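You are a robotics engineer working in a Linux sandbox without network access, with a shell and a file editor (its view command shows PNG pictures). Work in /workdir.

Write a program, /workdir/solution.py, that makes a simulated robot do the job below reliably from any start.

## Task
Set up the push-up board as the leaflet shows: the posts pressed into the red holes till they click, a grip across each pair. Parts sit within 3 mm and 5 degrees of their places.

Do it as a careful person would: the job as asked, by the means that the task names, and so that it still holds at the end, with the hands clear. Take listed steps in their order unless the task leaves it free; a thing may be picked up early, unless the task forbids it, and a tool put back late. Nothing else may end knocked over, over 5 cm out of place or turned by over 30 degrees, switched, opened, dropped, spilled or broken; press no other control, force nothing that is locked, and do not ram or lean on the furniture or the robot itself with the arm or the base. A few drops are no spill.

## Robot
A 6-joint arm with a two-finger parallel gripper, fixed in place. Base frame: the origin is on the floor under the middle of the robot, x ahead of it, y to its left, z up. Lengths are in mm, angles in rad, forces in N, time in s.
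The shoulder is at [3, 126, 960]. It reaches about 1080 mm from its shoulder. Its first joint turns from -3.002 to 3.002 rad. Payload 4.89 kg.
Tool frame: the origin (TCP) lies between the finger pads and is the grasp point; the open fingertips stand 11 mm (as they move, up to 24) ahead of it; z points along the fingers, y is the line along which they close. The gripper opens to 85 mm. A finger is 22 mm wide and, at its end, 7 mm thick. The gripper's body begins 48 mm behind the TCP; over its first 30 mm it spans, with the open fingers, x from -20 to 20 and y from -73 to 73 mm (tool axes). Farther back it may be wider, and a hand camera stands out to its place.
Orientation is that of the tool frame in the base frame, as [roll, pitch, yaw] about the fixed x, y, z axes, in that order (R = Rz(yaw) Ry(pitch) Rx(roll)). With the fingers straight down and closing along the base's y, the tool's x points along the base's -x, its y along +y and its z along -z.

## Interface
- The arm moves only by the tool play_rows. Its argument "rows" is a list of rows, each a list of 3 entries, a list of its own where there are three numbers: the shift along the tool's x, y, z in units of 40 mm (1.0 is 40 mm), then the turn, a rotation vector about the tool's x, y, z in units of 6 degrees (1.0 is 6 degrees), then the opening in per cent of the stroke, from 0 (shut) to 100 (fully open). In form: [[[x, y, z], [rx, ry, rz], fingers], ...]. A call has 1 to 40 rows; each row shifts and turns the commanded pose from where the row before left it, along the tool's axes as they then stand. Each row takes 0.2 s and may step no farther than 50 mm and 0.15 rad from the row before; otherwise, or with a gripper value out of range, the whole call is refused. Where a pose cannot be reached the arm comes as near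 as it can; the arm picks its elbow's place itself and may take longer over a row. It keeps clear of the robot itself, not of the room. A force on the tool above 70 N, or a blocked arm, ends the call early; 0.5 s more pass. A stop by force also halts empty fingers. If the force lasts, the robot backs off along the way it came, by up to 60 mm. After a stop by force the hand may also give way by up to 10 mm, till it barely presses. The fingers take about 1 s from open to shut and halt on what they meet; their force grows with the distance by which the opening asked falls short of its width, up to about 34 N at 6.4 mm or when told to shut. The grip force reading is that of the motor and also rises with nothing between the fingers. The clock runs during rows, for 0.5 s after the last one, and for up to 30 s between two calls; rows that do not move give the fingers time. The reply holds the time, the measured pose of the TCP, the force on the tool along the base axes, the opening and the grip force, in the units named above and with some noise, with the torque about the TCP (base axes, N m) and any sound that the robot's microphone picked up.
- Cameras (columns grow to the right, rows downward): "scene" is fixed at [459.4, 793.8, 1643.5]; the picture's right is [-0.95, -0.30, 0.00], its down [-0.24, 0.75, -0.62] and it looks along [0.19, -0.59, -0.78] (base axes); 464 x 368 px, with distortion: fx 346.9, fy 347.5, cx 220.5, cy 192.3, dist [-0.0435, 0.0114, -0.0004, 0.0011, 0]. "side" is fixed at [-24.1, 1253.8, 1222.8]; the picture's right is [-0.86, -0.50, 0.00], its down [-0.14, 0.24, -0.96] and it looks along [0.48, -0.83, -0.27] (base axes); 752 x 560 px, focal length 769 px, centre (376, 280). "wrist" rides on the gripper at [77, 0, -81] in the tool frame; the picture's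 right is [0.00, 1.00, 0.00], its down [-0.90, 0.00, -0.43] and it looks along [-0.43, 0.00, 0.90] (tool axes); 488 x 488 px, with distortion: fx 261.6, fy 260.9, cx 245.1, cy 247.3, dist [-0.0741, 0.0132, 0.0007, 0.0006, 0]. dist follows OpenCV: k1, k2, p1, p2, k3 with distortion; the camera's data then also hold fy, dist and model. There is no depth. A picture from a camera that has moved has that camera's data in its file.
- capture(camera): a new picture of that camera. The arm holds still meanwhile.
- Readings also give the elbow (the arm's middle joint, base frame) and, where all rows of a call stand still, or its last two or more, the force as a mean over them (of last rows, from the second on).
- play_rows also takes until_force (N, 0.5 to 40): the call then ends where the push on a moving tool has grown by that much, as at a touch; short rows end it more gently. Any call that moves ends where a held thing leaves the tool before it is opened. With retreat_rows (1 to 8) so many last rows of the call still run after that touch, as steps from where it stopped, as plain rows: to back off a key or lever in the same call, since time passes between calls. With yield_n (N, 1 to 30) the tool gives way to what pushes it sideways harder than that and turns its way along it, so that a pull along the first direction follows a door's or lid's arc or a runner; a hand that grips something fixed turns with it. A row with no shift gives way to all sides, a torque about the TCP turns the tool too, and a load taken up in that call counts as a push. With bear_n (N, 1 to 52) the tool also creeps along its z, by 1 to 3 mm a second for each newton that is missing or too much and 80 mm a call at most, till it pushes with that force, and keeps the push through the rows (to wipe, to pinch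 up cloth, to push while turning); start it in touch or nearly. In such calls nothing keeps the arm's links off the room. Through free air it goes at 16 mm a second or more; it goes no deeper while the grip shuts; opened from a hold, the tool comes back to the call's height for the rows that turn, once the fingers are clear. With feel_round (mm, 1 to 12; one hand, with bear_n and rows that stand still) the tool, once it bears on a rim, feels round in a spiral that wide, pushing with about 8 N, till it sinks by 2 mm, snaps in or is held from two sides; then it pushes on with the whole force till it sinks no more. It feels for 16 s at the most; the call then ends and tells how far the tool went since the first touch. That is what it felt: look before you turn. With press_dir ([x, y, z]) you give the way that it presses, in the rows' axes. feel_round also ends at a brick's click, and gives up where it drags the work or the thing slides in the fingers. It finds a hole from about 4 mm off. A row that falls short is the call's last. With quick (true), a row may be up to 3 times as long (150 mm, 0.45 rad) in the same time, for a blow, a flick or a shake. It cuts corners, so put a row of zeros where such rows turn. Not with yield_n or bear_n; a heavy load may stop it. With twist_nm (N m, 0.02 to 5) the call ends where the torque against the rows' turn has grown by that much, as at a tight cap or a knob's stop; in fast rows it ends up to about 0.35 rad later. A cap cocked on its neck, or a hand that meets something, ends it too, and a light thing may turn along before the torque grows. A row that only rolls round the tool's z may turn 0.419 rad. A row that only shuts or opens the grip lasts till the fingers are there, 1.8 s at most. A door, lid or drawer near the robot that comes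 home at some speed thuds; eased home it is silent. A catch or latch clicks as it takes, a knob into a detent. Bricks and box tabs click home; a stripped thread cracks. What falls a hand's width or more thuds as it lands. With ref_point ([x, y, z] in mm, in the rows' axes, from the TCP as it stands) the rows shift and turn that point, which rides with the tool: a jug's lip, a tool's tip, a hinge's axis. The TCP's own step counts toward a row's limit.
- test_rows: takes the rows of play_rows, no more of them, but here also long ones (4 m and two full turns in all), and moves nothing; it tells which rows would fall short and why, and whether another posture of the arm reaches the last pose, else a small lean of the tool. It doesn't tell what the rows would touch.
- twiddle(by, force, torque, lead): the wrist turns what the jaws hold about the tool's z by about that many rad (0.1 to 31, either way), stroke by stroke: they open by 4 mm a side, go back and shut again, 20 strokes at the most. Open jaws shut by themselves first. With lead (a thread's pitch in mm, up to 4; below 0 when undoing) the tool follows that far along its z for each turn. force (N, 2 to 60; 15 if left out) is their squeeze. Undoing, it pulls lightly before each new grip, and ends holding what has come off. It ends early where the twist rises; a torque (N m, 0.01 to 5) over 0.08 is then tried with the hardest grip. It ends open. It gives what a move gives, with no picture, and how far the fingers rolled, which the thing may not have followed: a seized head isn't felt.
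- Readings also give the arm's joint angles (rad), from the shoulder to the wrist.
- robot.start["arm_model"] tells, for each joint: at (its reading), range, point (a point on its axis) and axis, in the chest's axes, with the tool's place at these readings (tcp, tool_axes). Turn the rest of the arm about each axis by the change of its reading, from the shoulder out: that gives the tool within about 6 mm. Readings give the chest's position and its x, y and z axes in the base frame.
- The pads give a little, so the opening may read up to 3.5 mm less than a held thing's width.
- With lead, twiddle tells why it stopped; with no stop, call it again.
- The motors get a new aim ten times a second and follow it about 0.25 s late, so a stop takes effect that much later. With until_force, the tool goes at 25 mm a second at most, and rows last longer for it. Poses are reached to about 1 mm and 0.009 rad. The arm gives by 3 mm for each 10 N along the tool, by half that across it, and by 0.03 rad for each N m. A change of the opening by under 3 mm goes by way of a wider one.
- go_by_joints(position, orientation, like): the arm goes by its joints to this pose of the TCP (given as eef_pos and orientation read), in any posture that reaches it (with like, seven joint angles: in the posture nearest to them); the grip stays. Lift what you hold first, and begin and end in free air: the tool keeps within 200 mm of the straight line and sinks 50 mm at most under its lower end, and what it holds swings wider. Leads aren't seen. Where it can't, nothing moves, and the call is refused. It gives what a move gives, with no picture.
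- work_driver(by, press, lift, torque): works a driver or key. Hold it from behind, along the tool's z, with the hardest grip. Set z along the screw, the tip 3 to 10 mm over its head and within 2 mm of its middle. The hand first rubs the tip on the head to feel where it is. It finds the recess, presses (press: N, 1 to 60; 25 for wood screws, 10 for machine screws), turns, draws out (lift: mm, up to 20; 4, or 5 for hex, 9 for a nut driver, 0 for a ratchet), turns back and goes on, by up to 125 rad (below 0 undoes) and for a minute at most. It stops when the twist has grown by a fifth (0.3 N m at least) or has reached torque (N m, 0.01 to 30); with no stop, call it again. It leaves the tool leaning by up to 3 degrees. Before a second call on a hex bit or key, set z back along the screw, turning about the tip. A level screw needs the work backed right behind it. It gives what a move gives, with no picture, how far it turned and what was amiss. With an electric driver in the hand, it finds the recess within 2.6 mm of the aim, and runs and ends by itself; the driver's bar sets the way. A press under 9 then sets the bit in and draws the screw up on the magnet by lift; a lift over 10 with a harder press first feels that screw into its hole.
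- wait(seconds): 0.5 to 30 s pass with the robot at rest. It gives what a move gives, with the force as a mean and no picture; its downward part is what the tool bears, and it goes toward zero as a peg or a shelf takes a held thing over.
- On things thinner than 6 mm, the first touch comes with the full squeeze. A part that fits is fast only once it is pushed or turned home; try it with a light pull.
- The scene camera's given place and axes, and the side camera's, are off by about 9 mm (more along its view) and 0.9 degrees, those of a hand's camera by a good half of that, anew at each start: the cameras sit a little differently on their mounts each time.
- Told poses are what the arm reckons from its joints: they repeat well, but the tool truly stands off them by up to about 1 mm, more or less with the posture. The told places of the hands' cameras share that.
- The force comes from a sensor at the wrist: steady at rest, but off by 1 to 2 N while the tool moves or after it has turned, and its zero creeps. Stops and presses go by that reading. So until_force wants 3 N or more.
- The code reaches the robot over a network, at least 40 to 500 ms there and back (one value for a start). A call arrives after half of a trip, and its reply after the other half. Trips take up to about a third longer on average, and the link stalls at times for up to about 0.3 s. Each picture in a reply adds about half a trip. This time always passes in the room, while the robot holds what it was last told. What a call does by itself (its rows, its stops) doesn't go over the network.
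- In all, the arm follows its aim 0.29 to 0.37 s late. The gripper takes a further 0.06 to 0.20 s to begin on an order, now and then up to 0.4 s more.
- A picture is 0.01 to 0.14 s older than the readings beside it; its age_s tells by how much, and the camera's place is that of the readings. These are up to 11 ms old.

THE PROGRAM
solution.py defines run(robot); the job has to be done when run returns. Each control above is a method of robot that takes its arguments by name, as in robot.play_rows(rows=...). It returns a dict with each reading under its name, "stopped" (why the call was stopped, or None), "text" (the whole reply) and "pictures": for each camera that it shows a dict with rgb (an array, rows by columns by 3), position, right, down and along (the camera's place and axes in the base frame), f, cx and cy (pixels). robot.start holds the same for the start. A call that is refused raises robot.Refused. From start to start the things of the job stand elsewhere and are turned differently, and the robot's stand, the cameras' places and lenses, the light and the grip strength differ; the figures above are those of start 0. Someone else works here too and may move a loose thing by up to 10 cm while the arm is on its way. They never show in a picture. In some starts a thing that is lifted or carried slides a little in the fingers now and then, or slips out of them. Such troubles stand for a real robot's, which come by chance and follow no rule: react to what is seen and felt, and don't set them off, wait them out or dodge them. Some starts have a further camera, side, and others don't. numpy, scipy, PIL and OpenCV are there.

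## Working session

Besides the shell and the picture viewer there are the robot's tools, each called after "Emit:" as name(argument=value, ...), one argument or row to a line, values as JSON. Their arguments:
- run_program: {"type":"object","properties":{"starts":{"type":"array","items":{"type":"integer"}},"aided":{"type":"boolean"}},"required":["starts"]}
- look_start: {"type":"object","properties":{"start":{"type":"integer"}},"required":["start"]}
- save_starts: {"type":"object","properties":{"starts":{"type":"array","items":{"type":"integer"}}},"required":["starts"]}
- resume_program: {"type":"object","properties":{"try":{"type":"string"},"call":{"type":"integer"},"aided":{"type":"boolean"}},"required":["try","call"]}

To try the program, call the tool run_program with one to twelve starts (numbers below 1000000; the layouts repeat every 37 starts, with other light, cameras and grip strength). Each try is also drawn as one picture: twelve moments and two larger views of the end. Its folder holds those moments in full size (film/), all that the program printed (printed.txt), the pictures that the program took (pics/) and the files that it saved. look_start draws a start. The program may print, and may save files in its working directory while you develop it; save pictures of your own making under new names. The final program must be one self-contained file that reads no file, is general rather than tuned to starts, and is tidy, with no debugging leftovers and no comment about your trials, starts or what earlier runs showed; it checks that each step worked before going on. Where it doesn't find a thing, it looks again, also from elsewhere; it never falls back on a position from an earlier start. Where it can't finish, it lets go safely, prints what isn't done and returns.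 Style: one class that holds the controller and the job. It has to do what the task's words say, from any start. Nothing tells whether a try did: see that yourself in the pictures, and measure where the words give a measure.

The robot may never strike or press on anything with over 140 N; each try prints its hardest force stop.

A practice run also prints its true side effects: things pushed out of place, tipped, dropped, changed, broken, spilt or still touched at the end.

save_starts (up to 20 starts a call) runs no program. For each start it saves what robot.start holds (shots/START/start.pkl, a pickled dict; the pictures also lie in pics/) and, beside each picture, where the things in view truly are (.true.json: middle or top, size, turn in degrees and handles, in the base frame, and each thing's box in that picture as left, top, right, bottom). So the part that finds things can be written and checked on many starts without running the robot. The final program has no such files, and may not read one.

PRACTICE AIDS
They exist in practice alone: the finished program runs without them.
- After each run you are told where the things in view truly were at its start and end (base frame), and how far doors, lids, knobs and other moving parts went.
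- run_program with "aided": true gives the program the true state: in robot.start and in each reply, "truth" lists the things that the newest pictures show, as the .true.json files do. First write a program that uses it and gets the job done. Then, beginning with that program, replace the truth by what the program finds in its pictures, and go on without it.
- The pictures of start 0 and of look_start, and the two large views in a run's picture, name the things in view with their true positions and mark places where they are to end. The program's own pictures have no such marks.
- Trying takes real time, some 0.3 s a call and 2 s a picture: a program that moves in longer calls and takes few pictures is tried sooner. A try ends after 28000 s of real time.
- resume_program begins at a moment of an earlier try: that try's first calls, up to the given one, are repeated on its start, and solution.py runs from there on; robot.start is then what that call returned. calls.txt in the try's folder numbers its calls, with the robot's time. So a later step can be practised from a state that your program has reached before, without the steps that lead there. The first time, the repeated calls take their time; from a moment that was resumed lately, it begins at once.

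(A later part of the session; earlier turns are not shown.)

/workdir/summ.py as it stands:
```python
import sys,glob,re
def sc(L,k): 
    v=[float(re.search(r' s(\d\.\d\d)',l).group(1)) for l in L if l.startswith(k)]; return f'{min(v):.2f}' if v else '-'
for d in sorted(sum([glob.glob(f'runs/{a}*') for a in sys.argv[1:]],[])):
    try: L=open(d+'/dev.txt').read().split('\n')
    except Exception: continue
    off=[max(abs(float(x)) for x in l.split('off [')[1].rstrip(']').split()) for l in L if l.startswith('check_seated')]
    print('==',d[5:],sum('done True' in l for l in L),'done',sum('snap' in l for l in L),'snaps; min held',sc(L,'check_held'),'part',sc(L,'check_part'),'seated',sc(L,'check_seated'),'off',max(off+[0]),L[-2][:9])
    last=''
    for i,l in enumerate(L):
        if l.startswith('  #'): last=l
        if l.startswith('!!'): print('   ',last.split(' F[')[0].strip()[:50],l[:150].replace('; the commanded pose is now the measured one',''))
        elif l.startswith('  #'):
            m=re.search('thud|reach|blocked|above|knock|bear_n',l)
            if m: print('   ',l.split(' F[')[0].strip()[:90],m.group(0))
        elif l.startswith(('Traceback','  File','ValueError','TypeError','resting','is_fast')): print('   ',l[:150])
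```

```bash
cd /workdir && ls && ls runs && wc -l src/* && python3 summ.py 016
```

```text
__pycache__
base.py
build.sh
c11.npy
crop.py
dev_tip.py
dump.py
ex.py
final.py
heldset.py
lib.py
pics
runs
sheet.py
shots
solution.py
src
src_v1
src_v2
start0
summ.py
t1.py
t10.py
t11.py
t12.py
t13.py
t14.py
t15.py
t16.py
t17.py
t18.py
t19.py
t2.py
t20.py
t21.py
t22.py
t23.py
t24.py
t25.py
t3.py
t4.py
t5.py
t6.py
t7.py
t8.py
t9.py
v
003_start11
004_start11
005_start0
006_start11
006_start14
006_start16
006_start19
006_start22
006_start26
006_start3
006_start32
006_start34
006_start4
006_start7
006_start8
007_start6
008_start6
009_start6
010_start0
010_start1
010_start10
010_start12
010_start13
010_start2
010_start3
010_start4
010_start5
010_start7
010_start8
010_start9
011_start0
011_start1
011_start10
011_start11
011_start26
011_start5
011_start9
012_start5
013_start5
014_start5
015_start0
015_start1
015_start11
015_start15
015_start17
015_start18
015_start20
015_start21
015_start23
015_start26
015_start6
015_start9
016_start1
016_start15
016_start18
016_start24
016_start25
016_start27
016_start28
016_start29
016_start30
016_start31
016_start6
016_start9
   43 src/a_head.py
   50 src/b_geo.py
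  453 src/c_vision.py
   97 src/d_arm.py
  202 src/e_parts.py
  673 src/f_job.py
   71 src/z_dev.py
 1589 total
== 016_start1 6 done 4 snaps; min held 0.46 part 0.61 seated 0.62 off 1.2 cpu 36.02
    #35 t86.5 n8 {'until_force': 6} [565.2, 494.3, 826 !! near left post: the post has slid in the fingers 
== 016_start15 6 done 4 snaps; min held 0.42 part 0.58 seated 0.57 off 2.1 cpu 41.43
    #101 t246.6 n8 {'until_force': 6} [551.3, 131.5, 8 !! near right post: the post has slid in the fingers 
    #133 t307.8 n2  [580.6, -93.4, 870.6] !! right grip: the grip stopped 14 mm short of its seat 
    #142 t327.9 n3 {'bear_n': 10, 'feel_round': 4, 'press_dir': [-0.006999942833473391, -0.003 bear_n
== 016_start18 6 done 4 snaps; min held 0.43 part 0.53 seated 0.58 off 1.9 cpu 31.61
== 016_start24 1 done 1 snaps; min held 0.42 part 0.59 seated 0.60 off 1.7 cpu 326.1
    #36 t96.8 n8 {'until_force': 6} [684.6, 477.7, 808 !! near left post: stopped in row 7: FORCE 
    #40 t102.0 n2 {'until_force': 6} [685.0, 477.8, 80 !! near left post: stopped in row 2: FORCE 
    #45 t108.5 n8 {'until_force': 6} [680.8, 477.1, 80 !! near left post: stopped in row 2: FORCE 
    resting_hand [8.2s] [539.2 149.2 815.8] rv[  0.  167.5   0. ]
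    #49 t122.4 n3 {'until_force': 6} [681.3, 477.2, 80 !! near left post: stopped in row 3: FORCE 
    resting_hand [7.6s] [539.2 149.2 815.8] rv[  0.  167.5   0. ]
    #52 t134.9 n3 {'until_force': 6} [681.4, 477.4, 80 !! near left post: stopped in row 3: FORCE 
    resting_hand [8.3s] [539.2 149.2 815.8] rv[  0.  167.5   0. ]
    #55 t148.4 n3 {'until_force': 6} [681.3, 477.4, 80 !! near left post: stopped in row 3: FORCE 
    resting_hand [8.7s] [539.2 149.2 815.8] rv[  0.  167.5   0. ]
    #58 t162.3 n3 {'until_force': 6} [681.2, 477.6, 80 !! near left post: stopped in row 3: FORCE 
    resting_hand [8.3s] [539.2 149.2 815.8] rv[  0.  167.5   0. ]
    #61 t175.7 n3 {'until_force': 6} [681.1, 477.7, 80 !! near left post: stopped in row 3: FORCE 
    resting_hand [8.3s] [539.2 149.2 815.8] rv[  0.  167.5   0. ]
    #64 t189.1 n3 {'until_force': 6} [681.2, 477.3, 80 !! near left post: stopped in row 3: FORCE 
    resting_hand [8.4s] [539.2 149.2 815.8] rv[  0.  167.5   0. ]
    #67 t202.6 n3 {'until_force': 6} [680.6, 477.4, 80 !! near left post: stopped in row 3: FORCE 
    resting_hand [8.2s] [539.2 149.2 815.8] rv[  0.  167.5   0. ]
    #70 t216.0 n3 {'until_force': 6} [680.8, 477.6, 80 !! near left post: stopped in row 3: FORCE 
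    resting_hand [8.1s] [539.2 149.2 815.8] rv[  0.  167.5   0. ]
    #73 t229.3 n3 {'until_force': 6} [680.9, 477.1, 80 !! near left post: stopped in row 3: FORCE 
    resting_hand [8.5s] [539.2 149.2 815.8] rv[  0.  167.5   0. ]
    #76 t242.9 n3 {'until_force': 6} [680.4, 477.3, 80 !! far right post: stopped in row 3: FORCE 
    resting_hand [8.8s] [539.2 149.2 815.8] rv[  0.  167.5   0. ]
    #79 t256.9 n3 {'until_force': 6} [680.4, 477.4, 80 !! far right post: stopped in row 3: FORCE 
    resting_hand [8.8s] [539.2 149.2 815.8] rv[  0.  167.5   0. ]
    #82 t270.8 n3 {'until_force': 6} [679.9, 476.8, 80 !! far right post: stopped in row 3: FORCE 
    resting_hand [8.7s] [539.2 149.2 815.8] rv[  0.  167.5   0. ]
    #85 t284.6 n3 {'until_force': 6} [680.1, 477.0, 80 !! far right post: stopped in row 3: FORCE 
    resting_hand [8.9s] [539.2 149.2 815.8] rv[  0.  167.5   0. ]
    #88 t298.6 n3 {'until_force': 6} [679.6, 477.0, 80 !! far right post: stopped in row 3: FORCE 
    resting_hand [8.7s] [539.2 149.2 815.8] rv[  0.  167.5   0. ]
    #91 t312.4 n3 {'until_force': 6} [679.8, 477.1, 80 !! far right post: stopped in row 3: FORCE 
    resting_hand [8.8s] [539.2 149.2 815.8] rv[  0.  167.5   0. ]
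    #94 t326.3 n3 {'until_force': 6} [679.1, 476.3, 80 !! far right post: stopped in row 3: FORCE 
    resting_hand [8.7s] [539.2 149.2 815.8] rv[  0.  167.5   0. ]
    #97 t340.0 n3 {'until_force': 6} [679.1, 476.5, 80 !! far right post: stopped in row 3: FORCE 
    resting_hand [8.8s] [539.2 149.2 815.8] rv[  0.  167.5   0. ]
    #100 t353.9 n3 {'until_force': 6} [679.6, 476.6, 8 !! far right post: stopped in row 3: FORCE 
    resting_hand [8.7s] [539.2 149.2 815.8] rv[  0.  167.5   0. ]
    #103 t367.6 n3 {'until_force': 6} [679.6, 476.9, 8 !! far right post: stopped in row 3: FORCE 
    resting_hand [8.2s] [539.2 149.2 815.8] rv[  0.  167.5   0. ]
    #106 t380.8 n3 {'until_force': 6} [679.3, 476.7, 8 !! far right post: stopped in row 3: FORCE 
    resting_hand [8.2s] [539.2 149.2 815.8] rv[  0.  167.5   0. ]
    #109 t394.1 n3 {'until_force': 6} [679.5, 477.0, 8 !! far right post: stopped in row 3: FORCE 
    resting_hand [7.8s] [539.2 149.2 815.8] rv[  0.  167.5   0. ]
    #112 t406.9 n3 {'until_force': 6} [679.5, 476.7, 8 !! near right post: stopped in row 3: FORCE 
    resting_hand [9.0s] [539.2 149.2 815.8] rv[  0.  167.5   0. ]
    #115 t420.9 n3 {'until_force': 6} [679.3, 476.7, 8 !! near right post: stopped in row 3: FORCE 
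    resting_hand [7.9s] [539.2 149.2 815.8] rv[  0.  167.5   0. ]
    #118 t433.8 n3 {'until_force': 6} [678.8, 476.7, 8 !! near right post: stopped in row 3: FORCE 
    resting_hand [8.8s] [539.2 149.2 815.8] rv[  0.  167.5   0. ]
    #121 t447.6 n3 {'until_force': 6} [679.1, 476.7, 8 !! near right post: stopped in row 3: FORCE 
    resting_hand [8.9s] [539.2 149.2 815.8] rv[  0.  167.5   0. ]
    #124 t461.6 n3 {'until_force': 6} [678.4, 476.6, 8 !! near right post: stopped in row 3: FORCE 
    resting_hand [8.9s] [539.2 149.2 815.8] rv[  0.  167.5   0. ]
    #127 t475.6 n3 {'until_force': 6} [678.6, 476.7, 8 !! near right post: stopped in row 3: FORCE 
    resting_hand [9.0s] [539.2 149.2 815.8] rv[  0.  167.5   0. ]
    #130 t489.6 n3 {'until_force': 6} [678.8, 476.6, 8 !! near right post: stopped in row 3: FORCE 
    resting_hand [8.8s] [539.2 149.2 815.8] rv[  0.  167.5   0. ]
    #133 t503.5 n3 {'until_force': 6} [678.4, 476.4, 8 !! near right post: stopped in row 3: FORCE 
    resting_hand [8.6s] [539.2 149.2 815.8] rv[  0.  167.5   0. ]
    #136 t517.0 n3 {'until_force': 6} [678.0, 476.6, 8 !! near right post: stopped in row 3: FORCE 
    resting_hand [8.5s] [539.2 149.2 815.8] rv[  0.  167.5   0. ]
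    #139 t530.5 n3 {'until_force': 6} [678.3, 476.6, 8 !! near right post: stopped in row 3: FORCE 
    resting_hand [7.9s] [539.2 149.2 815.8] rv[  0.  167.5   0. ]
    #142 t543.4 n3 {'until_force': 6} [677.4, 476.4, 8 !! near right post: stopped in row 3: FORCE 
    resting_hand [8.1s] [539.2 149.2 815.8] rv[  0.  167.5   0. ]
    #145 t556.5 n3 {'until_force': 6} [677.4, 475.6, 8 !! near right post: stopped in row 3: FORCE 
    resting_hand [0.0s] [539.2 149.2 815.8] rv[  0.  167.5   0. ]
== 016_start25 6 done 4 snaps; min held 0.53 part 0.58 seated 0.63 off 1.5 cpu 33.46
    #56 t144.3 n8 {'until_force': 6} [754.2, -34.0, 80 !! left grip: stopped in row 5: FORCE 
== 016_start27 6 done 4 snaps; min held 0.41 part 0.56 seated 0.59 off 1.2 cpu 32.53
== 016_start28 6 done 4 snaps; min held 0.35 part 0.47 seated 0.50 off 2.7 cpu 33.15
    #21 t67.4 n8 {'until_force': 6} [507.7, 523.7, 822 !! far left post: the post has slid in the fingers 
== 016_start29 6 done 4 snaps; min held 0.46 part 0.52 seated 0.56 off 2.5 cpu 28.37
== 016_start30 6 done 4 snaps; min held 0.48 part 0.57 seated 0.65 off 1.1 cpu 31.11
    #62 t158.1 n2  [680.4, 444.3, 871.6] !! left grip: the grip stopped 15 mm short of its seat 
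== 016_start31 6 done 4 snaps; min held 0.39 part 0.53 seated 0.54 off 2.2 cpu 94.80
== 016_start6 6 done 4 snaps; min held 0.43 part 0.52 seated 0.57 off 2.5 cpu 30.68
== 016_start9 6 done 5 snaps; min held 0.36 part 0.48 seated 0.54 off 2.5 cpu 136.1
    #74 t171.3 n8 {'until_force': 6} [775.2, 400.5, 80 !! far right post: the post has slid in the fingers 
    #88 t220.2 n3 {'bear_n': 10, 'feel_round': 4, 'press_dir': [-0.02099845653403382, -0.02058 bear_n
    #90 t222.7 n3  [673.4, -45.3, 838.1] !! far right post: the post stopped 6 mm short of its seat 
    #96 capture [('grip', 632, 445, 839, 5), ('post',  !! far right post: the board is not where it was seen post [791.  478.  782.2] ax[0. 0. 1.] s0.64
    #101 t234.6 n6  [569.6, -130.5, 1068.9] thud
    #101 t234.6 n6  [569.6, -130.5, 1068.9] !! far right post: stopped in row 6: the held thing left the tool 
    resting_hand [6.9s] [597.6 192.9 792.1] rv[  0.  175.6   0. ]
    #184 t466.9 n13 {'until_force': 8} [821.4, -111.7, !! right grip: the fingers met something on their way to the grip 
```

```bash
cd /workdir && cat src/a_head.py src/b_geo.py src/d_arm.py
```

```text
"""Sets up the push-up board: two posts in each pair of red holes, a grip across each pair.

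Things are found by matching their edges in the wrist camera's pictures. Poses are 4 x 4
matrices in the base frame; lengths are in mm, angles in rad.
"""
from itertools import product
from types import SimpleNamespace

import cv2
import numpy as np
from scipy.ndimage import maximum_filter
from scipy.optimize import least_squares
from scipy.spatial.transform import Rotation

X, Y, Z = np.eye(3)
DOWN = np.diag([-1.0, 1.0, -1.0, 1.0])     # fingers down, the hand camera on the -x side
STROKE = 85.0
TABLE_DEPTH = 620.0     # how far behind the table's front edge things are sought

# Board: origin in the middle of its top, y along it, x toward the leaflet.
BOARD_SIZE = np.array([190.0, 560.0, 24.0])
RINGS = np.array([(x, side * y, 0.0) for side in (1, -1) for x, y in (
    (55, 242.7), (-55, 242.7), (55, 174.8), (-55, 174.8), (43.9, 35), (-33.9, 112.5))])
RING_COLOURS = ['red', 'red', 'blue', 'blue', 'yellow', 'yellow'] * 2
RING_RADIUS, HOLE_RADIUS = 24.6, 13.0

# Post: origin at the end of its peg, z toward its spigot; the profile is (z, radius).
POST_PROFILE = np.array([(0, 10.5), (2, 12.3), (18, 12.3), (18.01, 19), (24, 19), (30, 16),
                         (74, 16), (74.01, 8.5), (85.7, 8.5), (88, 6.6)])
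POST_LENGTH, PEG_LENGTH, SHOULDER, POST_WIDTH = 88.0, 18.0, 74.0, 35.5
POST_LYING_TILT = np.radians(93.4)      # it rests on its flange and its shoulder

# Grip: origin in its middle, x along it, the sockets facing -z.
GRIP_HALF = np.array([74.0, 17.0, 17.0])
GRIP_BOXES = np.array([     # middle, half size and rounding of the socket block, its cap, the bar
    (55, 0, -8.5, 18.5, 16.7, 8.5, 1), (55, 0, 8.5, 18.8, 16.8, 8.5, 4.3),
    (0, 0, -1, 36.5, 16.2, 16, 9)])
GRIP_WIDTH = 34.0
TIPPING = np.radians(35)    # tilted this far on an edge, it falls back onto its face

# Leaflet: origin in the middle of its front bottom edge, x toward its back.
LEAFLET_WIDTH, LEAFLET_LENGTH, LEAFLET_DEPTH, LEAFLET_LEAN = 420.0, 305.0, 193.0, np.radians(30)


# ---------------------------------------------------------------- geometry

def pose(position=(0, 0, 0), rotation=(0, 0, 0)):
    """A pose from a position and a rotation vector or matrix."""
    result = np.eye(4)
    rotation = np.asarray(rotation, float)
    result[:3, :3] = rotation if rotation.ndim == 2 else cv2.Rodrigues(rotation)[0]
    result[:3, 3] = position
    return result


def turn(axis, angle):
    return pose(rotation=np.asarray(axis, float) * angle)


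def inverse(frame):
    return pose(-frame[:3, 3] @ frame[:3, :3], frame[:3, :3].T)


def apply(frame, points):
    return np.asarray(points, float) @ frame[:3, :3].T + frame[:3, 3]


def unit(vectors):
    return vectors / np.maximum(np.linalg.norm(vectors, axis=-1, keepdims=True), 1e-9)


def rotation_vector(frame):
    return Rotation.from_matrix(frame[:3, :3]).as_rotvec()


def heading(vector):
    return np.arctan2(vector[1], vector[0])


def box_distance(points, half):
    """Signed distance from a box about the origin."""
    beyond = np.abs(points) - half
    return np.linalg.norm(np.maximum(beyond, 0), axis=-1) + np.minimum(beyond.max(-1), 0)


def box_corners(low, high):
    return np.array(list(product(*zip(low, high))), float)


def fingertip(opening):
    """How far the fingertips stand ahead of the TCP."""
    return np.interp(opening, [0, 20, 40, 60, 85], [24, 23.7, 22, 18.5, 11])


# ---------------------------------------------------------------- the arm's shape

WRIST_BALLS = 12    # so many of the balls that cover the arm belong to its wrist
BODY_ROOM = 148.0   # their middles keep this far from the first joint's axis


def measure_arm(start, hand):
    """The links' sizes, from the joints' axes as they stand at the start."""
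    model, chest = start['arm_model'], pose(start['chest position'], np.transpose(start['chest axes']))
    points, axes = apply(chest, model['point']), np.array(model['axis']) @ chest[:3, :3].T
    left = axes[1]
    arm = SimpleNamespace(
        base=np.r_[points[0, :2], points[1, 2]],
        upper=np.linalg.norm(np.cross(points[3] - points[1], left)),
        fore=np.linalg.norm(np.cross(points[4] - points[3], left)),
        fore_offset=(points[4] - points[0]) @ left, offset=(points[5] - points[0]) @ left,
        wrist=abs((points[6] - points[5]) @ axes[5]),
        hand=(apply(chest, model['tcp']) - points[5]) @ hand[:3, 2],
        roll_limit=min(np.abs(model['range'][6])) - 0.12, roll_zero=0.0)
    arm.roll_zero = model['at'][6] - wrist_roll(arm, hand[None])[0]
    return arm


def wrist_axes(arm, positions, pointing):
    """The wrist's centre, the arm's left and the way from the second wrist joint to the centre."""
    centres = positions - arm.hand * pointing
    flat = (centres - arm.base) @ [1, 1j, 0]
    swing = np.angle(flat) - np.arcsin(np.minimum(arm.offset / np.abs(flat), 1))
    left = np.c_[-np.sin(swing), np.cos(swing), np.zeros(len(swing))]
    return centres, left, unit(np.cross(pointing, left))


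def wrist_roll(arm, hands):
    """The last joint's angle for these poses of the hand."""
    ahead = wrist_axes(arm, hands[:, :3, 3], hands[:, :3, 2])[2]
    along_x, along_y = np.einsum('ni,nij->jn', ahead, hands[:, :3, :2])
    return (np.arctan2(-along_y, along_x) + arm.roll_zero + np.pi) % (2 * np.pi) - np.pi


def arm_balls(arm, hands):
    """Balls that cover the wrist and forearm, their radii, and the reach that is left."""
    centres, left, ahead = wrist_axes(arm, hands[:, :3, 3], hands[:, :3, 2])
    second = centres - arm.wrist * ahead
    first = second - (arm.offset - arm.fore_offset) * left
    shoulder = arm.base + arm.fore_offset * left
    span = np.linalg.norm(first - shoulder, axis=1, keepdims=True)
    way = (first - shoulder) / span
    along = np.minimum((arm.upper ** 2 - arm.fore ** 2 + span ** 2) / (2 * span), arm.upper)
    elbow = shoulder + along * way + np.sqrt(arm.upper ** 2 - along ** 2) * np.cross(way, left)
    links = [(centres - 25 * hands[:, :3, 2], centres + 45 * hands[:, :3, 2], 3, 52),
             (second - 25 * ahead, centres, 4, 52), (first - 35 * left, second, 5, 52),
             (elbow, first, 9, 54), (elbow - 30 * left, elbow + 160 * left, 4, 75)]
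    balls = np.concatenate([np.linspace(one, other, count, axis=1) for one, other, count, _ in links], 1)
    radii = np.concatenate([np.full(count, radius) for _, _, count, radius in links])
    return balls, radii, arm.upper + arm.fore - span[:, 0]


def gripper_balls(opening):
    """Balls (x, y, z, radius) that cover the gripper and its camera, in the tool frame."""
    gap, tip = opening / 2, fingertip(opening)
    finger = ([(x, gap + y, tip - 0.5, 0.5) for x in (-10.5, 10.5) for y in (0.5, 6.5)]
              + [(x, gap + 3.5, tip - back, 4) for x in (-7, 0, 7) for back in (4, 12, 22, 33)]
              + [(0, gap + 7, tip - 18, 8), (0, gap + 11, tip - 31, 11), (0, gap + 14, tip - 46, 15),
                 (0, gap + 13, tip - 64, 20), (0, gap / 2 + 32, -78, 22), (0, 45, -102, 22),
                 (0, 14, -70, 22)])
    body = [(0, 0, -97, 42), (0, 0, -128, 45), (0, 0, -160, 45),
            (83, 0, -94, 31), (55, 0, -114, 18), (-38, 0, -112, 26)]
    return np.r_[finger, np.multiply(finger, [1, -1, 1, 1]), body]


def sweep(arm, start, end, step, straight=False):
    """Poses from after start to end, close enough together for one row each.

    Unless straight, the hand rolls the way round that keeps the last joint in its range.
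    """
    ends = np.array([start, end])
    relative = rotation_vector(inverse(start) @ end)
    count = max(int(np.ceil(np.linalg.norm(end[:3, 3] - start[:3, 3]) / step)), 1)
    while True:
        shares = np.linspace(0, 1, count + 1)[:, None]
        hands = np.tile(np.eye(4), (count + 1, 1, 1))
        hands[:, :3, 3] = start[:3, 3] + shares * (end - start)[:3, 3]
        if straight:
            hands[:, :3, :3] = start[:3, :3] @ Rotation.from_rotvec(shares * relative).as_matrix()
        else:
            pointing = unit(start[:3, 2] + shares * (end - start)[:3, 2])
            roll = np.linspace(*wrist_roll(arm, ends), count + 1)[:, None] - arm.roll_zero
            ahead = wrist_axes(arm, hands[:, :3, 3], pointing)[2]
            across = np.cos(roll) * ahead + np.sin(roll) * np.cross(pointing, ahead)
            hands[:, :3, :3] = np.stack([across, np.cross(pointing, across), pointing], -1)
        cosines = (np.einsum('nij,nij->n', hands[1:, :3, :3], hands[:-1, :3, :3]) - 1) / 2
        largest = np.arccos(np.clip(cosines.min(), -1, 1))
        if largest < 0.14:
            return hands[1:]
        count = max(count + 1, int(min(largest / 0.14, 8) * count))
```

```bash
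cd /workdir && cat src/e_parts.py && sed -n 1,330p src/f_job.py
```

```text
# ---------------------------------------------------------------- the parts

def post_outline():
    angles = np.arange(12) * np.pi / 6
    return np.concatenate([circle(height * Z, radius, angles)[0] for height, radius in
                           ((0, 13.5), (21, 20.5), (SHOULDER, 17.5), (POST_LENGTH, 10))])


# Of each kind: the long axis; a rounded box and balls that cover it; the spins about its seat's
# axis in which it fits and how deep it sinks there; a patch of it with its colour; the scores of a
# likely and of a sure find; and its holds with their costs, as (shift up, cost) where it stands
# and as (shift along it, fingertips' depth under its axis, cost) where it lies.
POST = SimpleNamespace(
    name='post', edges=post_edges, axis=Z, middle=POST_LENGTH / 2 * Z, hold=52 * Z,
    width=POST_WIDTH, outline=post_outline(), half=25 * Z, rounding=19.0,
    balls=np.array([(0, 0, 11, 13), (0, 0, 24, 19), (0, 0, 42, 18), (0, 0, 62, 18), (0, 0, 79, 10)]),
    spins=np.arange(24) * np.pi / 12, depth=PEG_LENGTH,
    colour='grey', patch=box_corners((-7, -7, 34), (7, 7, 66)), likely=0.36, sure=0.45,
    standing_holds=[(0, 0), (8, 12), (20, 45)], lying_holds=[(0, 12, 0), (9, 12, 9), (0, 4, 50)])
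GRIP = SimpleNamespace(
    name='grip', edges=grip_edges, axis=X, middle=np.zeros(3), hold=np.zeros(3),
    width=GRIP_WIDTH, outline=box_corners(-GRIP_HALF - 1, GRIP_HALF + 1), half=GRIP_HALF, rounding=0.0,
    balls=np.array([(x, 0, 0, 21) for x in np.linspace(-60, 60, 7)]),
    spins=np.array([0, np.pi]), depth=POST_LENGTH - SHOULDER,
    colour='red', patch=box_corners((-15, -5, -5), (15, 5, 5)), likely=0.42, sure=0.6,
    standing_holds=[(50, 0)],
    lying_holds=[(shift, depth, abs(shift) + cost) for shift in (0, 22, -22, 58, -58)
                 for depth, cost in ((12, 0), (0, 50), (-8.5, 100))])


def make_part(kind, frame, score=1.0):
    return SimpleNamespace(kind=kind, frame=frame, score=score)


def leaflet_steps():
    """The leaflet's steps in order, each with its part's place in the board's frame."""
    steps = []
    for name, (far, near) in (('left', RINGS[0:2]), ('right', RINGS[6:8])):
        posts = [SimpleNamespace(name=f'{row} {name} post', kind=POST, seat=pose(ring - PEG_LENGTH * Z),
                                 needs=[], done=False, tries=0)
                 for row, ring in (('far', far), ('near', near))]
        top = (far + near) / 2 + (SHOULDER - PEG_LENGTH + GRIP_HALF[2]) * Z
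        steps += posts + [SimpleNamespace(name=f'{name} grip', kind=GRIP, seat=pose(top),
                                          needs=posts, done=False, tries=0)]
    return steps


def middle_of(kind, frame):
    return apply(frame, kind.middle)


def outline_of(part):
    return apply(part.frame, part.kind.outline)


def stands(kind, frame):
    return abs(frame[2, :3] @ kind.axis) > 0.75


def on_its_side(part):
    return part.kind is GRIP and part.frame[2, 2] < 0.9 and abs(part.frame[2, 0]) < 0.4


def overlap(part, other):
    centres = apply(inverse(other.frame) @ part.frame, part.kind.balls[:, :3]) - other.kind.middle
    return (box_distance(centres, other.kind.half) < other.kind.rounding + 0.6 * part.kind.balls[:, 3]).any()


def lying(kind, height, count=24, tilt=0.0):
    """Poses of a part that lies on a level, turned every way, its middle over the origin."""
    if kind is GRIP:
        rest = pose(GRIP_HALF[2] * Z) @ turn(Y, tilt)
    else:
        rest = pose(17.5 * Z) @ turn(Y, POST_LYING_TILT + tilt) @ pose(-POST.middle)
    return [pose(height * Z, angle * Z) @ rest for angle in np.arange(count) * 2 * np.pi / count]


def resting(kind, in_hand):
    """Poses in which a part held like this can be left on a level at the origin.

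    A grip whose sockets don't face down is left on an edge, so that it tips a quarter turn onward.
    """
    level = lying(kind, 0, 12)
    if kind is POST:
        return level + [rest @ turn(Z, np.pi) for rest in level] + [turn(Z, spin) for spin in kind.spins]
    if abs(in_hand[1, 2]) < 0.7 and in_hand[2, 2] < 0.3:
        return level
    roll = TIPPING if abs(in_hand[1, 2]) > 0.7 else TIPPING + np.pi / 2
    rise = GRIP_HALF[2] * (np.cos(TIPPING) + np.sin(TIPPING) - 1) + 4
    return [pose(rise * Z) @ rest @ turn(X, side * roll) for rest in level for side in (1, -1)]


def grasps(kind, frame):
    """Poses of the hand that hold the part, and a cost for leaning or for a less secure hold."""
    axis, spot = frame[:3, :3] @ kind.axis, apply(frame, kind.hold)
    hands, costs = [], []
    if stands(kind, frame):
        up = axis * np.sign(axis[2])
        across = unit(np.cross(up, X))
        centre = pose(spot, np.c_[np.cross(across, up), across, up])
        leans = np.radians([0, 12, -12, 22, -22, 30, -30, 37, 44, 51])
        for spin, lean, (height, cost) in product(POST.spins, leans, kind.standing_holds):
            hands.append(centre @ pose(height * Z, spin * Z) @ turn(Y, -lean) @ DOWN)
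            costs.append(30 * abs(lean) + cost)
    else:
        across = unit(np.cross(Z, axis))
        bed = pose(spot, np.c_[axis, across, np.cross(axis, across)])
        leans = np.radians(np.arange(-60, 61, 7.5))
        for spin, lean, (shift, depth, cost) in product((0, np.pi), leans, kind.lying_holds):
            back = fingertip(kind.width) + (11 * abs(np.sin(lean)) - depth) / np.cos(lean)
            hands.append(bed @ pose(shift * X, spin * Z) @ turn(Y, -lean) @ DOWN @ pose(-back * Z))
            costs.append(30 * abs(lean) + cost)
    return np.array(hands), np.array(costs)


def squeezed(kind, frame):
    """A part's pose in the tool frame once the fingers have squared it and centred it."""
    axis = unit(frame[:3, :3] @ kind.axis * [1, 0, 1])
    if kind is POST:
        square = pose(rotation=np.c_[np.cross(Y, axis), Y, axis])
    else:
        square = pose(rotation=np.c_[axis, Y, np.cross(axis, Y)])
        square = square @ turn(X, np.pi / 2 * np.round(np.arctan2(-frame[1, 2], frame[1, 1]) / (np.pi / 2)))
    return pose(apply(frame, kind.hold) * [1, 0, 1]) @ square @ pose(-kind.hold)


def best_fit(views, kind, roughs, spread, about=None):
    """The part at the best of the fits that begin at these rough poses."""
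    fits = [fit_pose(views, kind.edges, rough, spread,
                     pose(middle_of(kind, rough)) if about is None else about, (7, 5, 4, 3, 2, 2, 1.5))
            for rough in roughs]
    return max((make_part(kind, fit, support(views, kind.edges, fit, kind.axis)[0]) for fit in fits),
               key=lambda part: part.score)


def locate(views, kind, rough, reach=0, free=False):
    """Refines a loose part's pose, also from up to `reach` along its length.

    Unless free, the part stays at about its height and slope.
    """
    tilt = 0.2 if free else 0.01
    upright = kind is POST and stands(kind, rough)
    spread = [5, 5, 6 if free else 1.5, tilt, tilt, 0.0 if upright else 0.15]
    slides = [0] if upright and not free else range(-reach, reach + 1, 6)
    return best_fit(views, kind, [rough @ pose(slide * kind.axis) for slide in slides], spread)


def locate_held(view, kind, expected):
    """A part in the fingers: as expected or sunk straight down, or else slid and swung in any way."""
    down = -view.hand[2, :3]
    pads = view.hand @ pose(12 * Z, np.arctan2(down[0], down[2]) * Y)
    part = inverse(pads) @ view.hand @ expected
    drops = np.outer(range(0, 31, 6), Z)
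    seen = best_fit([view], kind, [pads @ pose(drop + side * Y) @ part for drop in drops for side in (-1, 1)],
                    [0, 1, 3, 0.015, 0.06, 0.015], pads)
    frame = fit_pose([view], kind.edges, seen.frame, [1, 1, 1, 0.015, 0.03, 0.015], pads, (2, 1.5))
    seen = make_part(kind, frame, support([view], kind.edges, frame, kind.axis)[0])
    if seen.score > kind.sure:
        return seen
    slides = np.r_[drops, np.outer((6, -6, 12, -12), X)]
    swings = (0, 0.15, -0.15, 0.3, -0.3, 0.5, -0.5, 0.7, -0.7)
    slid = best_fit([view], kind, [pads @ turn(Y, swing) @ pose(slide) @ part for slide in slides for swing in swings],
                    [3, 1, 3, 0.06, 0.06, 0.015], pads)
    return slid if slid.score > seen.score + 0.1 else seen


def read_roll(view, frame):
    """A lying grip's pose, rolled as the tops of its end blocks show: plain, grooved or with sockets."""
    frame = max((frame @ turn(X, angle) for angle in np.arange(4) * np.pi / 2), key=lambda rolled: rolled[2, 2])
    tone = np.log(cv2.GaussianBlur(view.rgb.astype(np.float32).mean(2), (0, 0), 0.5) + 10)

    def mean_tones(rows):
        """The mean of the rows of points that show, on either end block."""
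        spots = project(view, apply(frame, np.r_[rows, rows * [-1, 1, 1]] + GRIP_HALF[2] * Z))
        shown = sample(view.free, spots, cv2.INTER_NEAREST).all(1)
        return sample(tone, spots)[shown].sum(0) / max(shown.sum(), 1)

    angles = np.linspace(0, 2 * np.pi, 24)
    hole, rim = mean_tones(np.stack([circle(55 * X, radius, angles)[0] for radius in (7, 12.5)], 1))
    if rim - hole > 0.25:
        return frame @ turn(X, np.pi)
    profile = mean_tones(level_grid((42, 69, -8, 8.1), 0.0, 0.5))
    groove = np.minimum(profile[:-16], profile[16:]) - profile[8:-8]
    if groove.max() > 0.2:      # it lies off the middle, toward the cap
        return frame @ turn(X, np.copysign(np.pi / 2, len(groove) // 2 - groove.argmax()))
    return frame


def recognise(views, kind, rough):
    """The part that may be at this rough pose; its score is 0 where the colour is wrong."""
    def coloured(frame):
        return colour_share(views, kind.colour, apply(frame, kind.patch)).filled(0).mean() > 0.65

    if not coloured(rough):
        return make_part(kind, rough, 0.0)
    part = locate(views, kind, locate(views, kind, rough, 12 if kind is GRIP else 6).frame)
    if 0.15 < part.score < kind.sure + 0.1:
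        askew = locate(views, kind, locate(views, kind, part.frame, 6, free=True).frame, free=True)
        part = askew if askew.score > part.score + 0.15 else part
    return part if coloured(part.frame) else make_part(kind, rough, 0.0)


# ---------------------------------------------------------------- the job

NOMINAL_BOARD_HEIGHT = 764.0    # a first guess; the height is then measured
# Where the hand goes to look round: place in the board's frame, yaw and lean.
FRONT_VIEWS = [((-60, -330, 305), 0, 0), ((-70, -60, 235), 0.5, -0.45),
               ((-110, 140, 235), -0.3, 0.2), ((-40, 340, 285), 0, 0)]
CORNER_VIEWS = [((170, 380, 210), -0.5, 0.1), ((-60, 300, 215), -1.57, -0.3), ((170, -400, 210), 0.3, 0.1)]
OTHER_VIEWS = [((-80, -420, 190), 0, -0.3), ((-130, -150, 190), -0.6, -0.3), ((90, -150, 190), 0.8, 0),
               ((40, 60, 190), 0, -0.1), ((-130, 330, 190), 0.6, -0.3), ((90, 420, 170), -1.2, 0)]
BLANK_SPOT = (-40, 0, 0)        # where the board has no holes
WIDE, NARROW = 56.0, 44.0       # openings with which the fingers go round a part
LIFT, HOVER = 45.0, 22.0
STILL_THERE = 0.3               # the least support for a part whose place is known
MAX_TRIES = 12


class BoardAssembler:
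    """Controls the arm and does the job. A step that goes wrong raises RuntimeError."""

    def __init__(self, robot):
        self.robot = robot
        self.reading = robot.start
        self.aim = self.measured()
        self.opening = STROKE
        self.clicked = False
        self.arm = measure_arm(robot.start, self.aim)
        self.mount = inverse(self.aim) @ make_view(robot.start['pictures']['wrist']).told
        self.correction = np.eye(4)
        self.board = self.leaflet = self.rack = self.table_limits = None
        self.calibrated = self.mapped = False
        self.loose = []
        self.held = None
        self.held_width = 0.0   # the opening when the held part was last seen
        self.mishaps = 0        # with the part that is held now
        self.steps = leaflet_steps()

    # ------------------------------------------------------------ moving

    def measured(self):
        return pose(self.reading['eef_pos'],
                    Rotation.from_euler('xyz', self.reading['orientation']).as_matrix())

    def play(self, hands, **options):
        """Runs the hand through these poses. Tells whether it went all the way."""
        for first in range(0, len(hands), 40):
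            rows, aim = [], self.aim
            for hand in hands[first:first + 40]:
                step, aim = inverse(aim) @ hand, hand
                rows.append([(step[:3, 3] / 40).tolist(), (np.degrees(rotation_vector(step)) / 6).tolist(),
                             float(100 * self.opening / STROKE)])
            self.reading = self.robot.play_rows(rows=rows, **options)
            text = self.reading['text']
            self.clicked |= any(line.startswith('heard') and ('snap' in line or 'click' in line)
                                for line in text.splitlines())
            halted = bool(self.reading['stopped']) or 'out of reach' in text
            self.aim = aim if options and not halted and 'bear_n' not in options else self.measured()
            if halted:
                return False
        return True

    def follow(self, hands, **options):
        if not self.play(hands, **options):
            raise RuntimeError(self.reading['stopped'] or 'the arm fell short')

    def line(self, *corners, step=30.0):
        """Poses along straight lines from where the hand is."""
        ends = [self.aim, *corners]
        return np.concatenate([sweep(self.arm, start, end, step, straight=True)
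                               for start, end in zip(ends, ends[1:])])

    def set_fingers(self, opening):
        self.opening = opening
        self.play([self.aim] * 2)

    def holds(self, kind):
        return abs(self.reading['opening'] - kind.width) < 6 and self.reading['finger_force'] > 10

    # ------------------------------------------------------------ the room

    @property
    def table_height(self):
        return self.board[2, 3] - BOARD_SIZE[2]

    def placed(self):
        return [make_part(step.kind, self.board @ step.seat) for step in self.steps if step.done]

    def obstacles(self, skip=None):
        """Rounded boxes: pose, half size, rounding, and what a mm of room from each is worth."""
        boxes = [(pose((self.table_height - 500) * Z), (3000, 3000, 500), 0, 4),
                 (self.board @ pose(-BOARD_SIZE[2] / 2 * Z), BOARD_SIZE / 2, 0, 3)]
        if self.leaflet is not None:
            sheet, foot = np.array([LEAFLET_WIDTH / 2, LEAFLET_LENGTH / 2, 60]), LEAFLET_DEPTH / 2
            boxes += [(pose((self.table_limits[1] - 500) * Y), (3000, 500, 3000), 12, 1),
                      (self.leaflet @ leaflet_sheet() @ pose(sheet * [0, 1, 1]), sheet, 4, 1),
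                      (self.leaflet @ pose(foot * X), (foot, sheet[0], 3), 2, 2)]
        if self.rack is not None:
            boxes.append((self.rack[0] @ pose(-10 * Z), (*self.rack[1], 11), 0, 2))
        return boxes + [(part.frame @ pose(part.kind.middle), part.kind.half, part.kind.rounding, 1)
                        for part in self.loose + self.placed() if part is not skip]

    def distances(self, points, skip=None):
        """From these points to each obstacle, along a new last axis."""
        return np.stack([box_distance(apply(inverse(frame), points), half) - rounding
                         for frame, half, rounding, _ in self.obstacles(skip)], -1)

    def gaps(self, hands, opening, load=None, skip=None):
        """How far arm, hand and load stay from each obstacle at each pose; below 0 is no good."""
        hands = np.reshape(hands, (-1, 4, 4))
        balls = gripper_balls(opening)
        if load is not None:
            balls = np.r_[balls, np.c_[apply(load.frame, load.kind.balls[:, :3]), load.kind.balls[:, 3]]]
        links, radii, spare = arm_balls(self.arm, hands)
        centres = np.concatenate(
            [hands[:, None, :3, 3] + balls[:, :3] @ hands[:, :3, :3].transpose(0, 2, 1), links], 1)
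        gaps = (self.distances(centres, skip) - np.r_[balls[:, 3], radii][:, None]).min(1)
        gaps *= [worth for *_, worth in self.obstacles(skip)]
        from_body = np.linalg.norm((links[:, :WRIST_BALLS] - self.arm.base)[..., :2], axis=2).min(1) - BODY_ROOM
        roll_left = self.arm.roll_limit - np.abs(wrist_roll(self.arm, hands))
        return np.c_[gaps, 3 * spare - 15, 2 * from_body, 300 * roll_left]

    def over_table(self, points):
        """How far inside the table's open edges these points lie."""
        front, _, high = self.table_limits
        return np.minimum(points[..., 0] - front, high - points[..., 1])

    def ground(self, points):
        """The height of the board or table under these points."""
        inside = (np.abs(apply(inverse(self.board), points)[..., :2]) < BOARD_SIZE[:2] / 2).all(-1)
        return self.table_height + BOARD_SIZE[2] * inside

    # ------------------------------------------------------------ planning

    def way_cost(self, corners):
        """A way's length; with a load, more where that is high up or near the table's edge."""
        ends = np.array([corner[:3, 3] for corner in corners])
        weights = 1.0
        if self.held is not None:
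            points = np.linspace(ends[:-1], ends[1:], 12)
            hanging = -(outline_of(self.held) @ corners[0][2, :3]).min()
            fall = np.maximum(points[..., 2] - hanging - self.ground(points), 0)
            weights = ((1 + fall / 20) * (1 + 6 * np.exp(-self.over_table(points) / 60))).mean(0)
        return (np.linalg.norm(np.diff(ends, axis=0), axis=1) * weights).sum()

    def hops(self, start, end):
        """Ways from one pose to another, straight or over the top, as (cost, corners), best first."""
        ways = [[start, end]]
        for rise, inward in product((0, 30, 60, 100, 160, 240), (0, 0.8)):
            level = max(start[2, 3], end[2, 3]) + rise
            raised = [pose((level - hand[2, 3]) * (Z + inward * unit((self.arm.base - hand[:3, 3]) * [1, 1, 0])))
                      @ hand for hand in (start, end) if level > hand[2, 3] + 1]
            if raised:
                ways.append([start, *raised, end])
        return sorted(((self.way_cost(way), way) for way in ways), key=lambda hop: hop[0])

    def route(self, start, target, margin):
        """The corners of the best way that keeps this margin, or near its ends, what they have."""
        width = self.held.kind.width if self.held else self.opening
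        ends = np.array([start, target])
        at_ends = self.gaps(ends, width, self.held)

        def free(corners):
            hands = np.concatenate([sweep(self.arm, *leg, 15) for leg in zip(corners, corners[1:])])
            away = np.linalg.norm(hands[:, None, :3, 3] - ends[:, :3, 3], axis=2)
            wanted = np.minimum((at_ends - 3 + margin / 150 * away[..., None]).min(1), margin)
            return (self.gaps(hands, width, self.held) >= wanted).all()

        def best_hop(one, other, limit):
            return next(((cost, corners[1:]) for cost, corners in self.hops(one, other)
                         if cost < limit and free(corners)), (np.inf, []))

        least, best = best_hop(start, target, np.inf)
        direct = sweep(self.arm, start, target, 20)
        aside = unit(np.cross(Z, (target - start)[:3, 3]))
        vias = [pose(detour * aside) @ direct[int(share * (len(direct) - 1))] for share, detour
                in product((0.15, 0.3, 0.45, 0.6, 0.8), (0, 40, -40, 85, -85, 130, -130, 190, -190))]
        if self.held:
            vias = [pose((ends[:, 2, 3].min() - via[2, 3]) * Z) @ via for via in vias]
        for via in sorted(vias, key=lambda via: self.way_cost([start, via, target])):
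            if self.way_cost([start, via, target]) < 0.9 * least and free([via, via]):
                cost, first = best_hop(start, via, least)
                more, second = best_hop(via, target, least - cost)
                if cost + more < 0.9 * least:
                    least, best = cost + more, first + second
        return best

    def legs(self, start, target, margin, step):
        """The poses along each leg of a free way."""
        corners = self.route(start, target, margin) or self.route(start, target, margin / 3)
        if not corners:
            raise RuntimeError('no free way for the arm')
        return [sweep(self.arm, *leg, step) for leg in zip([start, *corners], corners)]

    def lowered(self, hands, margin):
        """The way with the load as close over the table or board as there is room for."""
        drops = np.arange(0, 130, 3.0)
        tried = np.array([pose(-drop * Z) for drop in drops]) @ hands[:, None]
        gaps = self.gaps(tried, self.held.kind.width, self.held).reshape(len(hands), len(drops), -1)
        fits = (gaps >= np.minimum(gaps[:, :1], margin)).all(2)
        fits[-1, 1:] = False
        floors = hands[:, 2, 3] - drops[np.cumprod(fits, 1).sum(1) - 1]
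        run = np.r_[0, np.linalg.norm(np.diff(hands[:, :2, 3], axis=0), axis=1).cumsum()]
        low = hands.copy()
        low[:, 2, 3] = np.minimum((floors - 1.5 * np.abs(run[:, None] - run)).max(1), hands[:, 2, 3])
        return low

    def travel(self, target):
        """Goes to the target with room on all sides."""
        legs = self.legs(self.aim, target, 35, 40)
        self.follow(np.concatenate([np.r_[leg, leg[-1:]] for leg in legs])[:-1])

    def carry(self, target):
        """Takes the load there low and gently, a stretch at a time; halts where it touches or slides."""
        bottom = apply(self.aim, outline_of(self.held))[:, 2].min()
        start = pose(max(self.table_height + LIFT - bottom, 0) * Z) @ self.aim
        way = self.lowered(np.concatenate([start[None], *self.legs(start, target, 22, 10)]), 22)
        rise = self.line(way[0], step=10)
        for stretch in np.split(np.r_[rise, way[1:]], range(len(rise), len(rise) + len(way) - 1, 8)):
            self.follow(stretch, until_force=6)
            if not self.holds(self.held.kind):
                raise RuntimeError(f'the {self.held.kind.name} slipped out of the fingers')
            if abs(self.reading['opening'] - self.held_width) > 0.9:
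                raise RuntimeError(f'the {self.held.kind.name} has slid in the fingers')

    def awkwardness(self, stages, openings, skip=None):
        """A cost for each way of passing through the stages; infinite where one doesn't fit."""
        room = np.min([self.gaps(hands, opening, skip=skip).min(1) for hands, opening in zip(stages, openings)], 0)
        spare = np.min([arm_balls(self.arm, hands)[2] for hands in stages], 0)
        cost = (1.5 * np.maximum(20 - room, 0) + 0.5 * np.maximum(35 - spare, 0)
                + 3 * np.abs(wrist_roll(self.arm, stages[0])))
        return np.where(room > 2, cost, np.inf)

    def lead_in(self, hands, part):
        """The poses from which the open hand comes to these grasps: aloft, and just before."""
        before = hands @ pose(-40 * Z)
        balls = gripper_balls(WIDE)
        lowest = (before[:, 2, 3:] + before[:, 2, :3] @ balls[:, :3].T - balls[:, 3]).min(1)
        clear = max(self.table_height + POST_LENGTH, outline_of(part)[:, 2].max()) + 14
        aloft = before.copy()
        aloft[:, 2, 3] += np.maximum(clear - lowest, 0)
        return aloft, before

    def grasp_costs(self, part, hands, opening):
        aloft, before = self.lead_in(hands, part)
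        stages = [hands, (hands + before) / 2, before, (before + aloft) / 2, aloft, hands, pose(LIFT * Z) @ hands]
        return self.awkwardness(stages, [opening] * 5 + [part.kind.width] * 2, skip=part)

    def placing_costs(self, kind, hands, skip=None):
        stages = [hands, pose(LIFT * Z) @ hands, hands @ pose(-40 * Z)]
        lean = np.arccos(np.clip(-hands[:, 2, 2], -1, 1))
        return np.where(lean < 1.1, 30 * lean + self.awkwardness(stages, [NARROW, kind.width, NARROW], skip), np.inf)

    def best_placing(self, kind, in_hand, seat, skip=None):
        """The cost and the hand's pose with which a part held like this best goes to its seat."""
        hands = np.array([seat @ turn(Z, spin) @ inverse(in_hand) for spin in kind.spins])
        costs = self.placing_costs(kind, hands, skip)
        return costs.min(), hands[costs.argmin()]

    def best_grasp(self, part, seat=None):
        """The best grasp of a part; with a seat, one from which the part can go there."""
        hands, extra = grasps(part.kind, part.frame)
        best = SimpleNamespace(cost=np.inf, part=part)
        placings = {}
        for opening, penalty in ((WIDE, 0), (NARROW, 20)):
            costs = self.grasp_costs(part, hands, opening) + extra + penalty if penalty < best.cost else []
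            for index in np.argsort(costs):
                cost, in_hand = costs[index], squeezed(part.kind, inverse(hands[index]) @ part.frame)
                if cost >= best.cost:
                    break
                if seat is not None:
                    key = tuple(np.round(in_hand, 1).ravel())
                    if key not in placings:
                        placings[key] = self.best_placing(part.kind, in_hand, seat, part)[0]
                    cost += placings[key]
                if cost < best.cost:
                    best = SimpleNamespace(cost=cost, part=part, hand=hands[index], opening=opening)
        return best

    def resting_hand(self, seat=None):
        """The hand's pose that sets the held part down where it can best be taken for its seat."""
        kind = self.held.kind
        front, low, high = self.table_limits
        spots = level_grid((front + 110, front + 400, low + 120, high - 110), self.table_height, 45).reshape(-1, 3)
        spots = spots[np.argsort(np.linalg.norm(spots - self.aim[:3, 3], axis=1))]
        spots = spots[self.distances(spots + 15 * Z)[:, 1:].min(1) > 80][:6]
        blank = apply(self.board, BLANK_SPOT)
        if self.distances(blank + 15 * Z)[2:].min() > 80:
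            spots = np.r_[blank[None], spots]
        in_hand = squeezed(kind, self.held.frame)
        for spot in spots:
            rests = pose(spot) @ np.array(resting(kind, in_hand))
            costs = self.placing_costs(kind, rests @ inverse(in_hand))
            for index in np.flatnonzero(np.isfinite(costs)):
                part = make_part(kind, rests[index])
                if seat is not None and not on_its_side(part):
                    costs[index] += self.best_grasp(part, seat).cost
            if np.isfinite(costs.min()):
                return rests[costs.argmin()] @ inverse(in_hand)
        raise RuntimeError(f'no place to set the {kind.name} down')

    # ------------------------------------------------------------ looking

    def look(self):
        view = make_view(self.robot.capture(camera='wrist')['pictures']['wrist'])
        view.hand = view.told @ inverse(self.mount)
        view.pose = view.told @ self.correction
        hide_gripper(view, view.hand, self.reading['opening'])
        return view

    def past_load(self, view):
        return masked(view, [apply(view.hand, outline_of(self.held))]) if self.held else view

    def look_from(self, vantages):
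        """Pictures from places over the board, drawn in toward the robot where need be."""
        views = []
        for place, yaw, lean in vantages:
            hand = self.board @ pose(place, yaw * Z) @ turn(Y, -lean) @ DOWN
            inward = unit((self.arm.base - hand[:3, 3]) * [1, 1, 0])
            for shift in range(0, 300, 25):
                nearer = pose(shift * inward) @ hand
                if self.gaps(nearer, self.opening, self.held).min() > 30:
                    self.travel(nearer)
                    views.append(self.past_load(self.look()))
                    break
        return views

    def find_board(self):
        """The board's rough pose, from the first pictures or else from over the table."""
        sightings = [spot_board(make_view(picture), NOMINAL_BOARD_HEIGHT)
```

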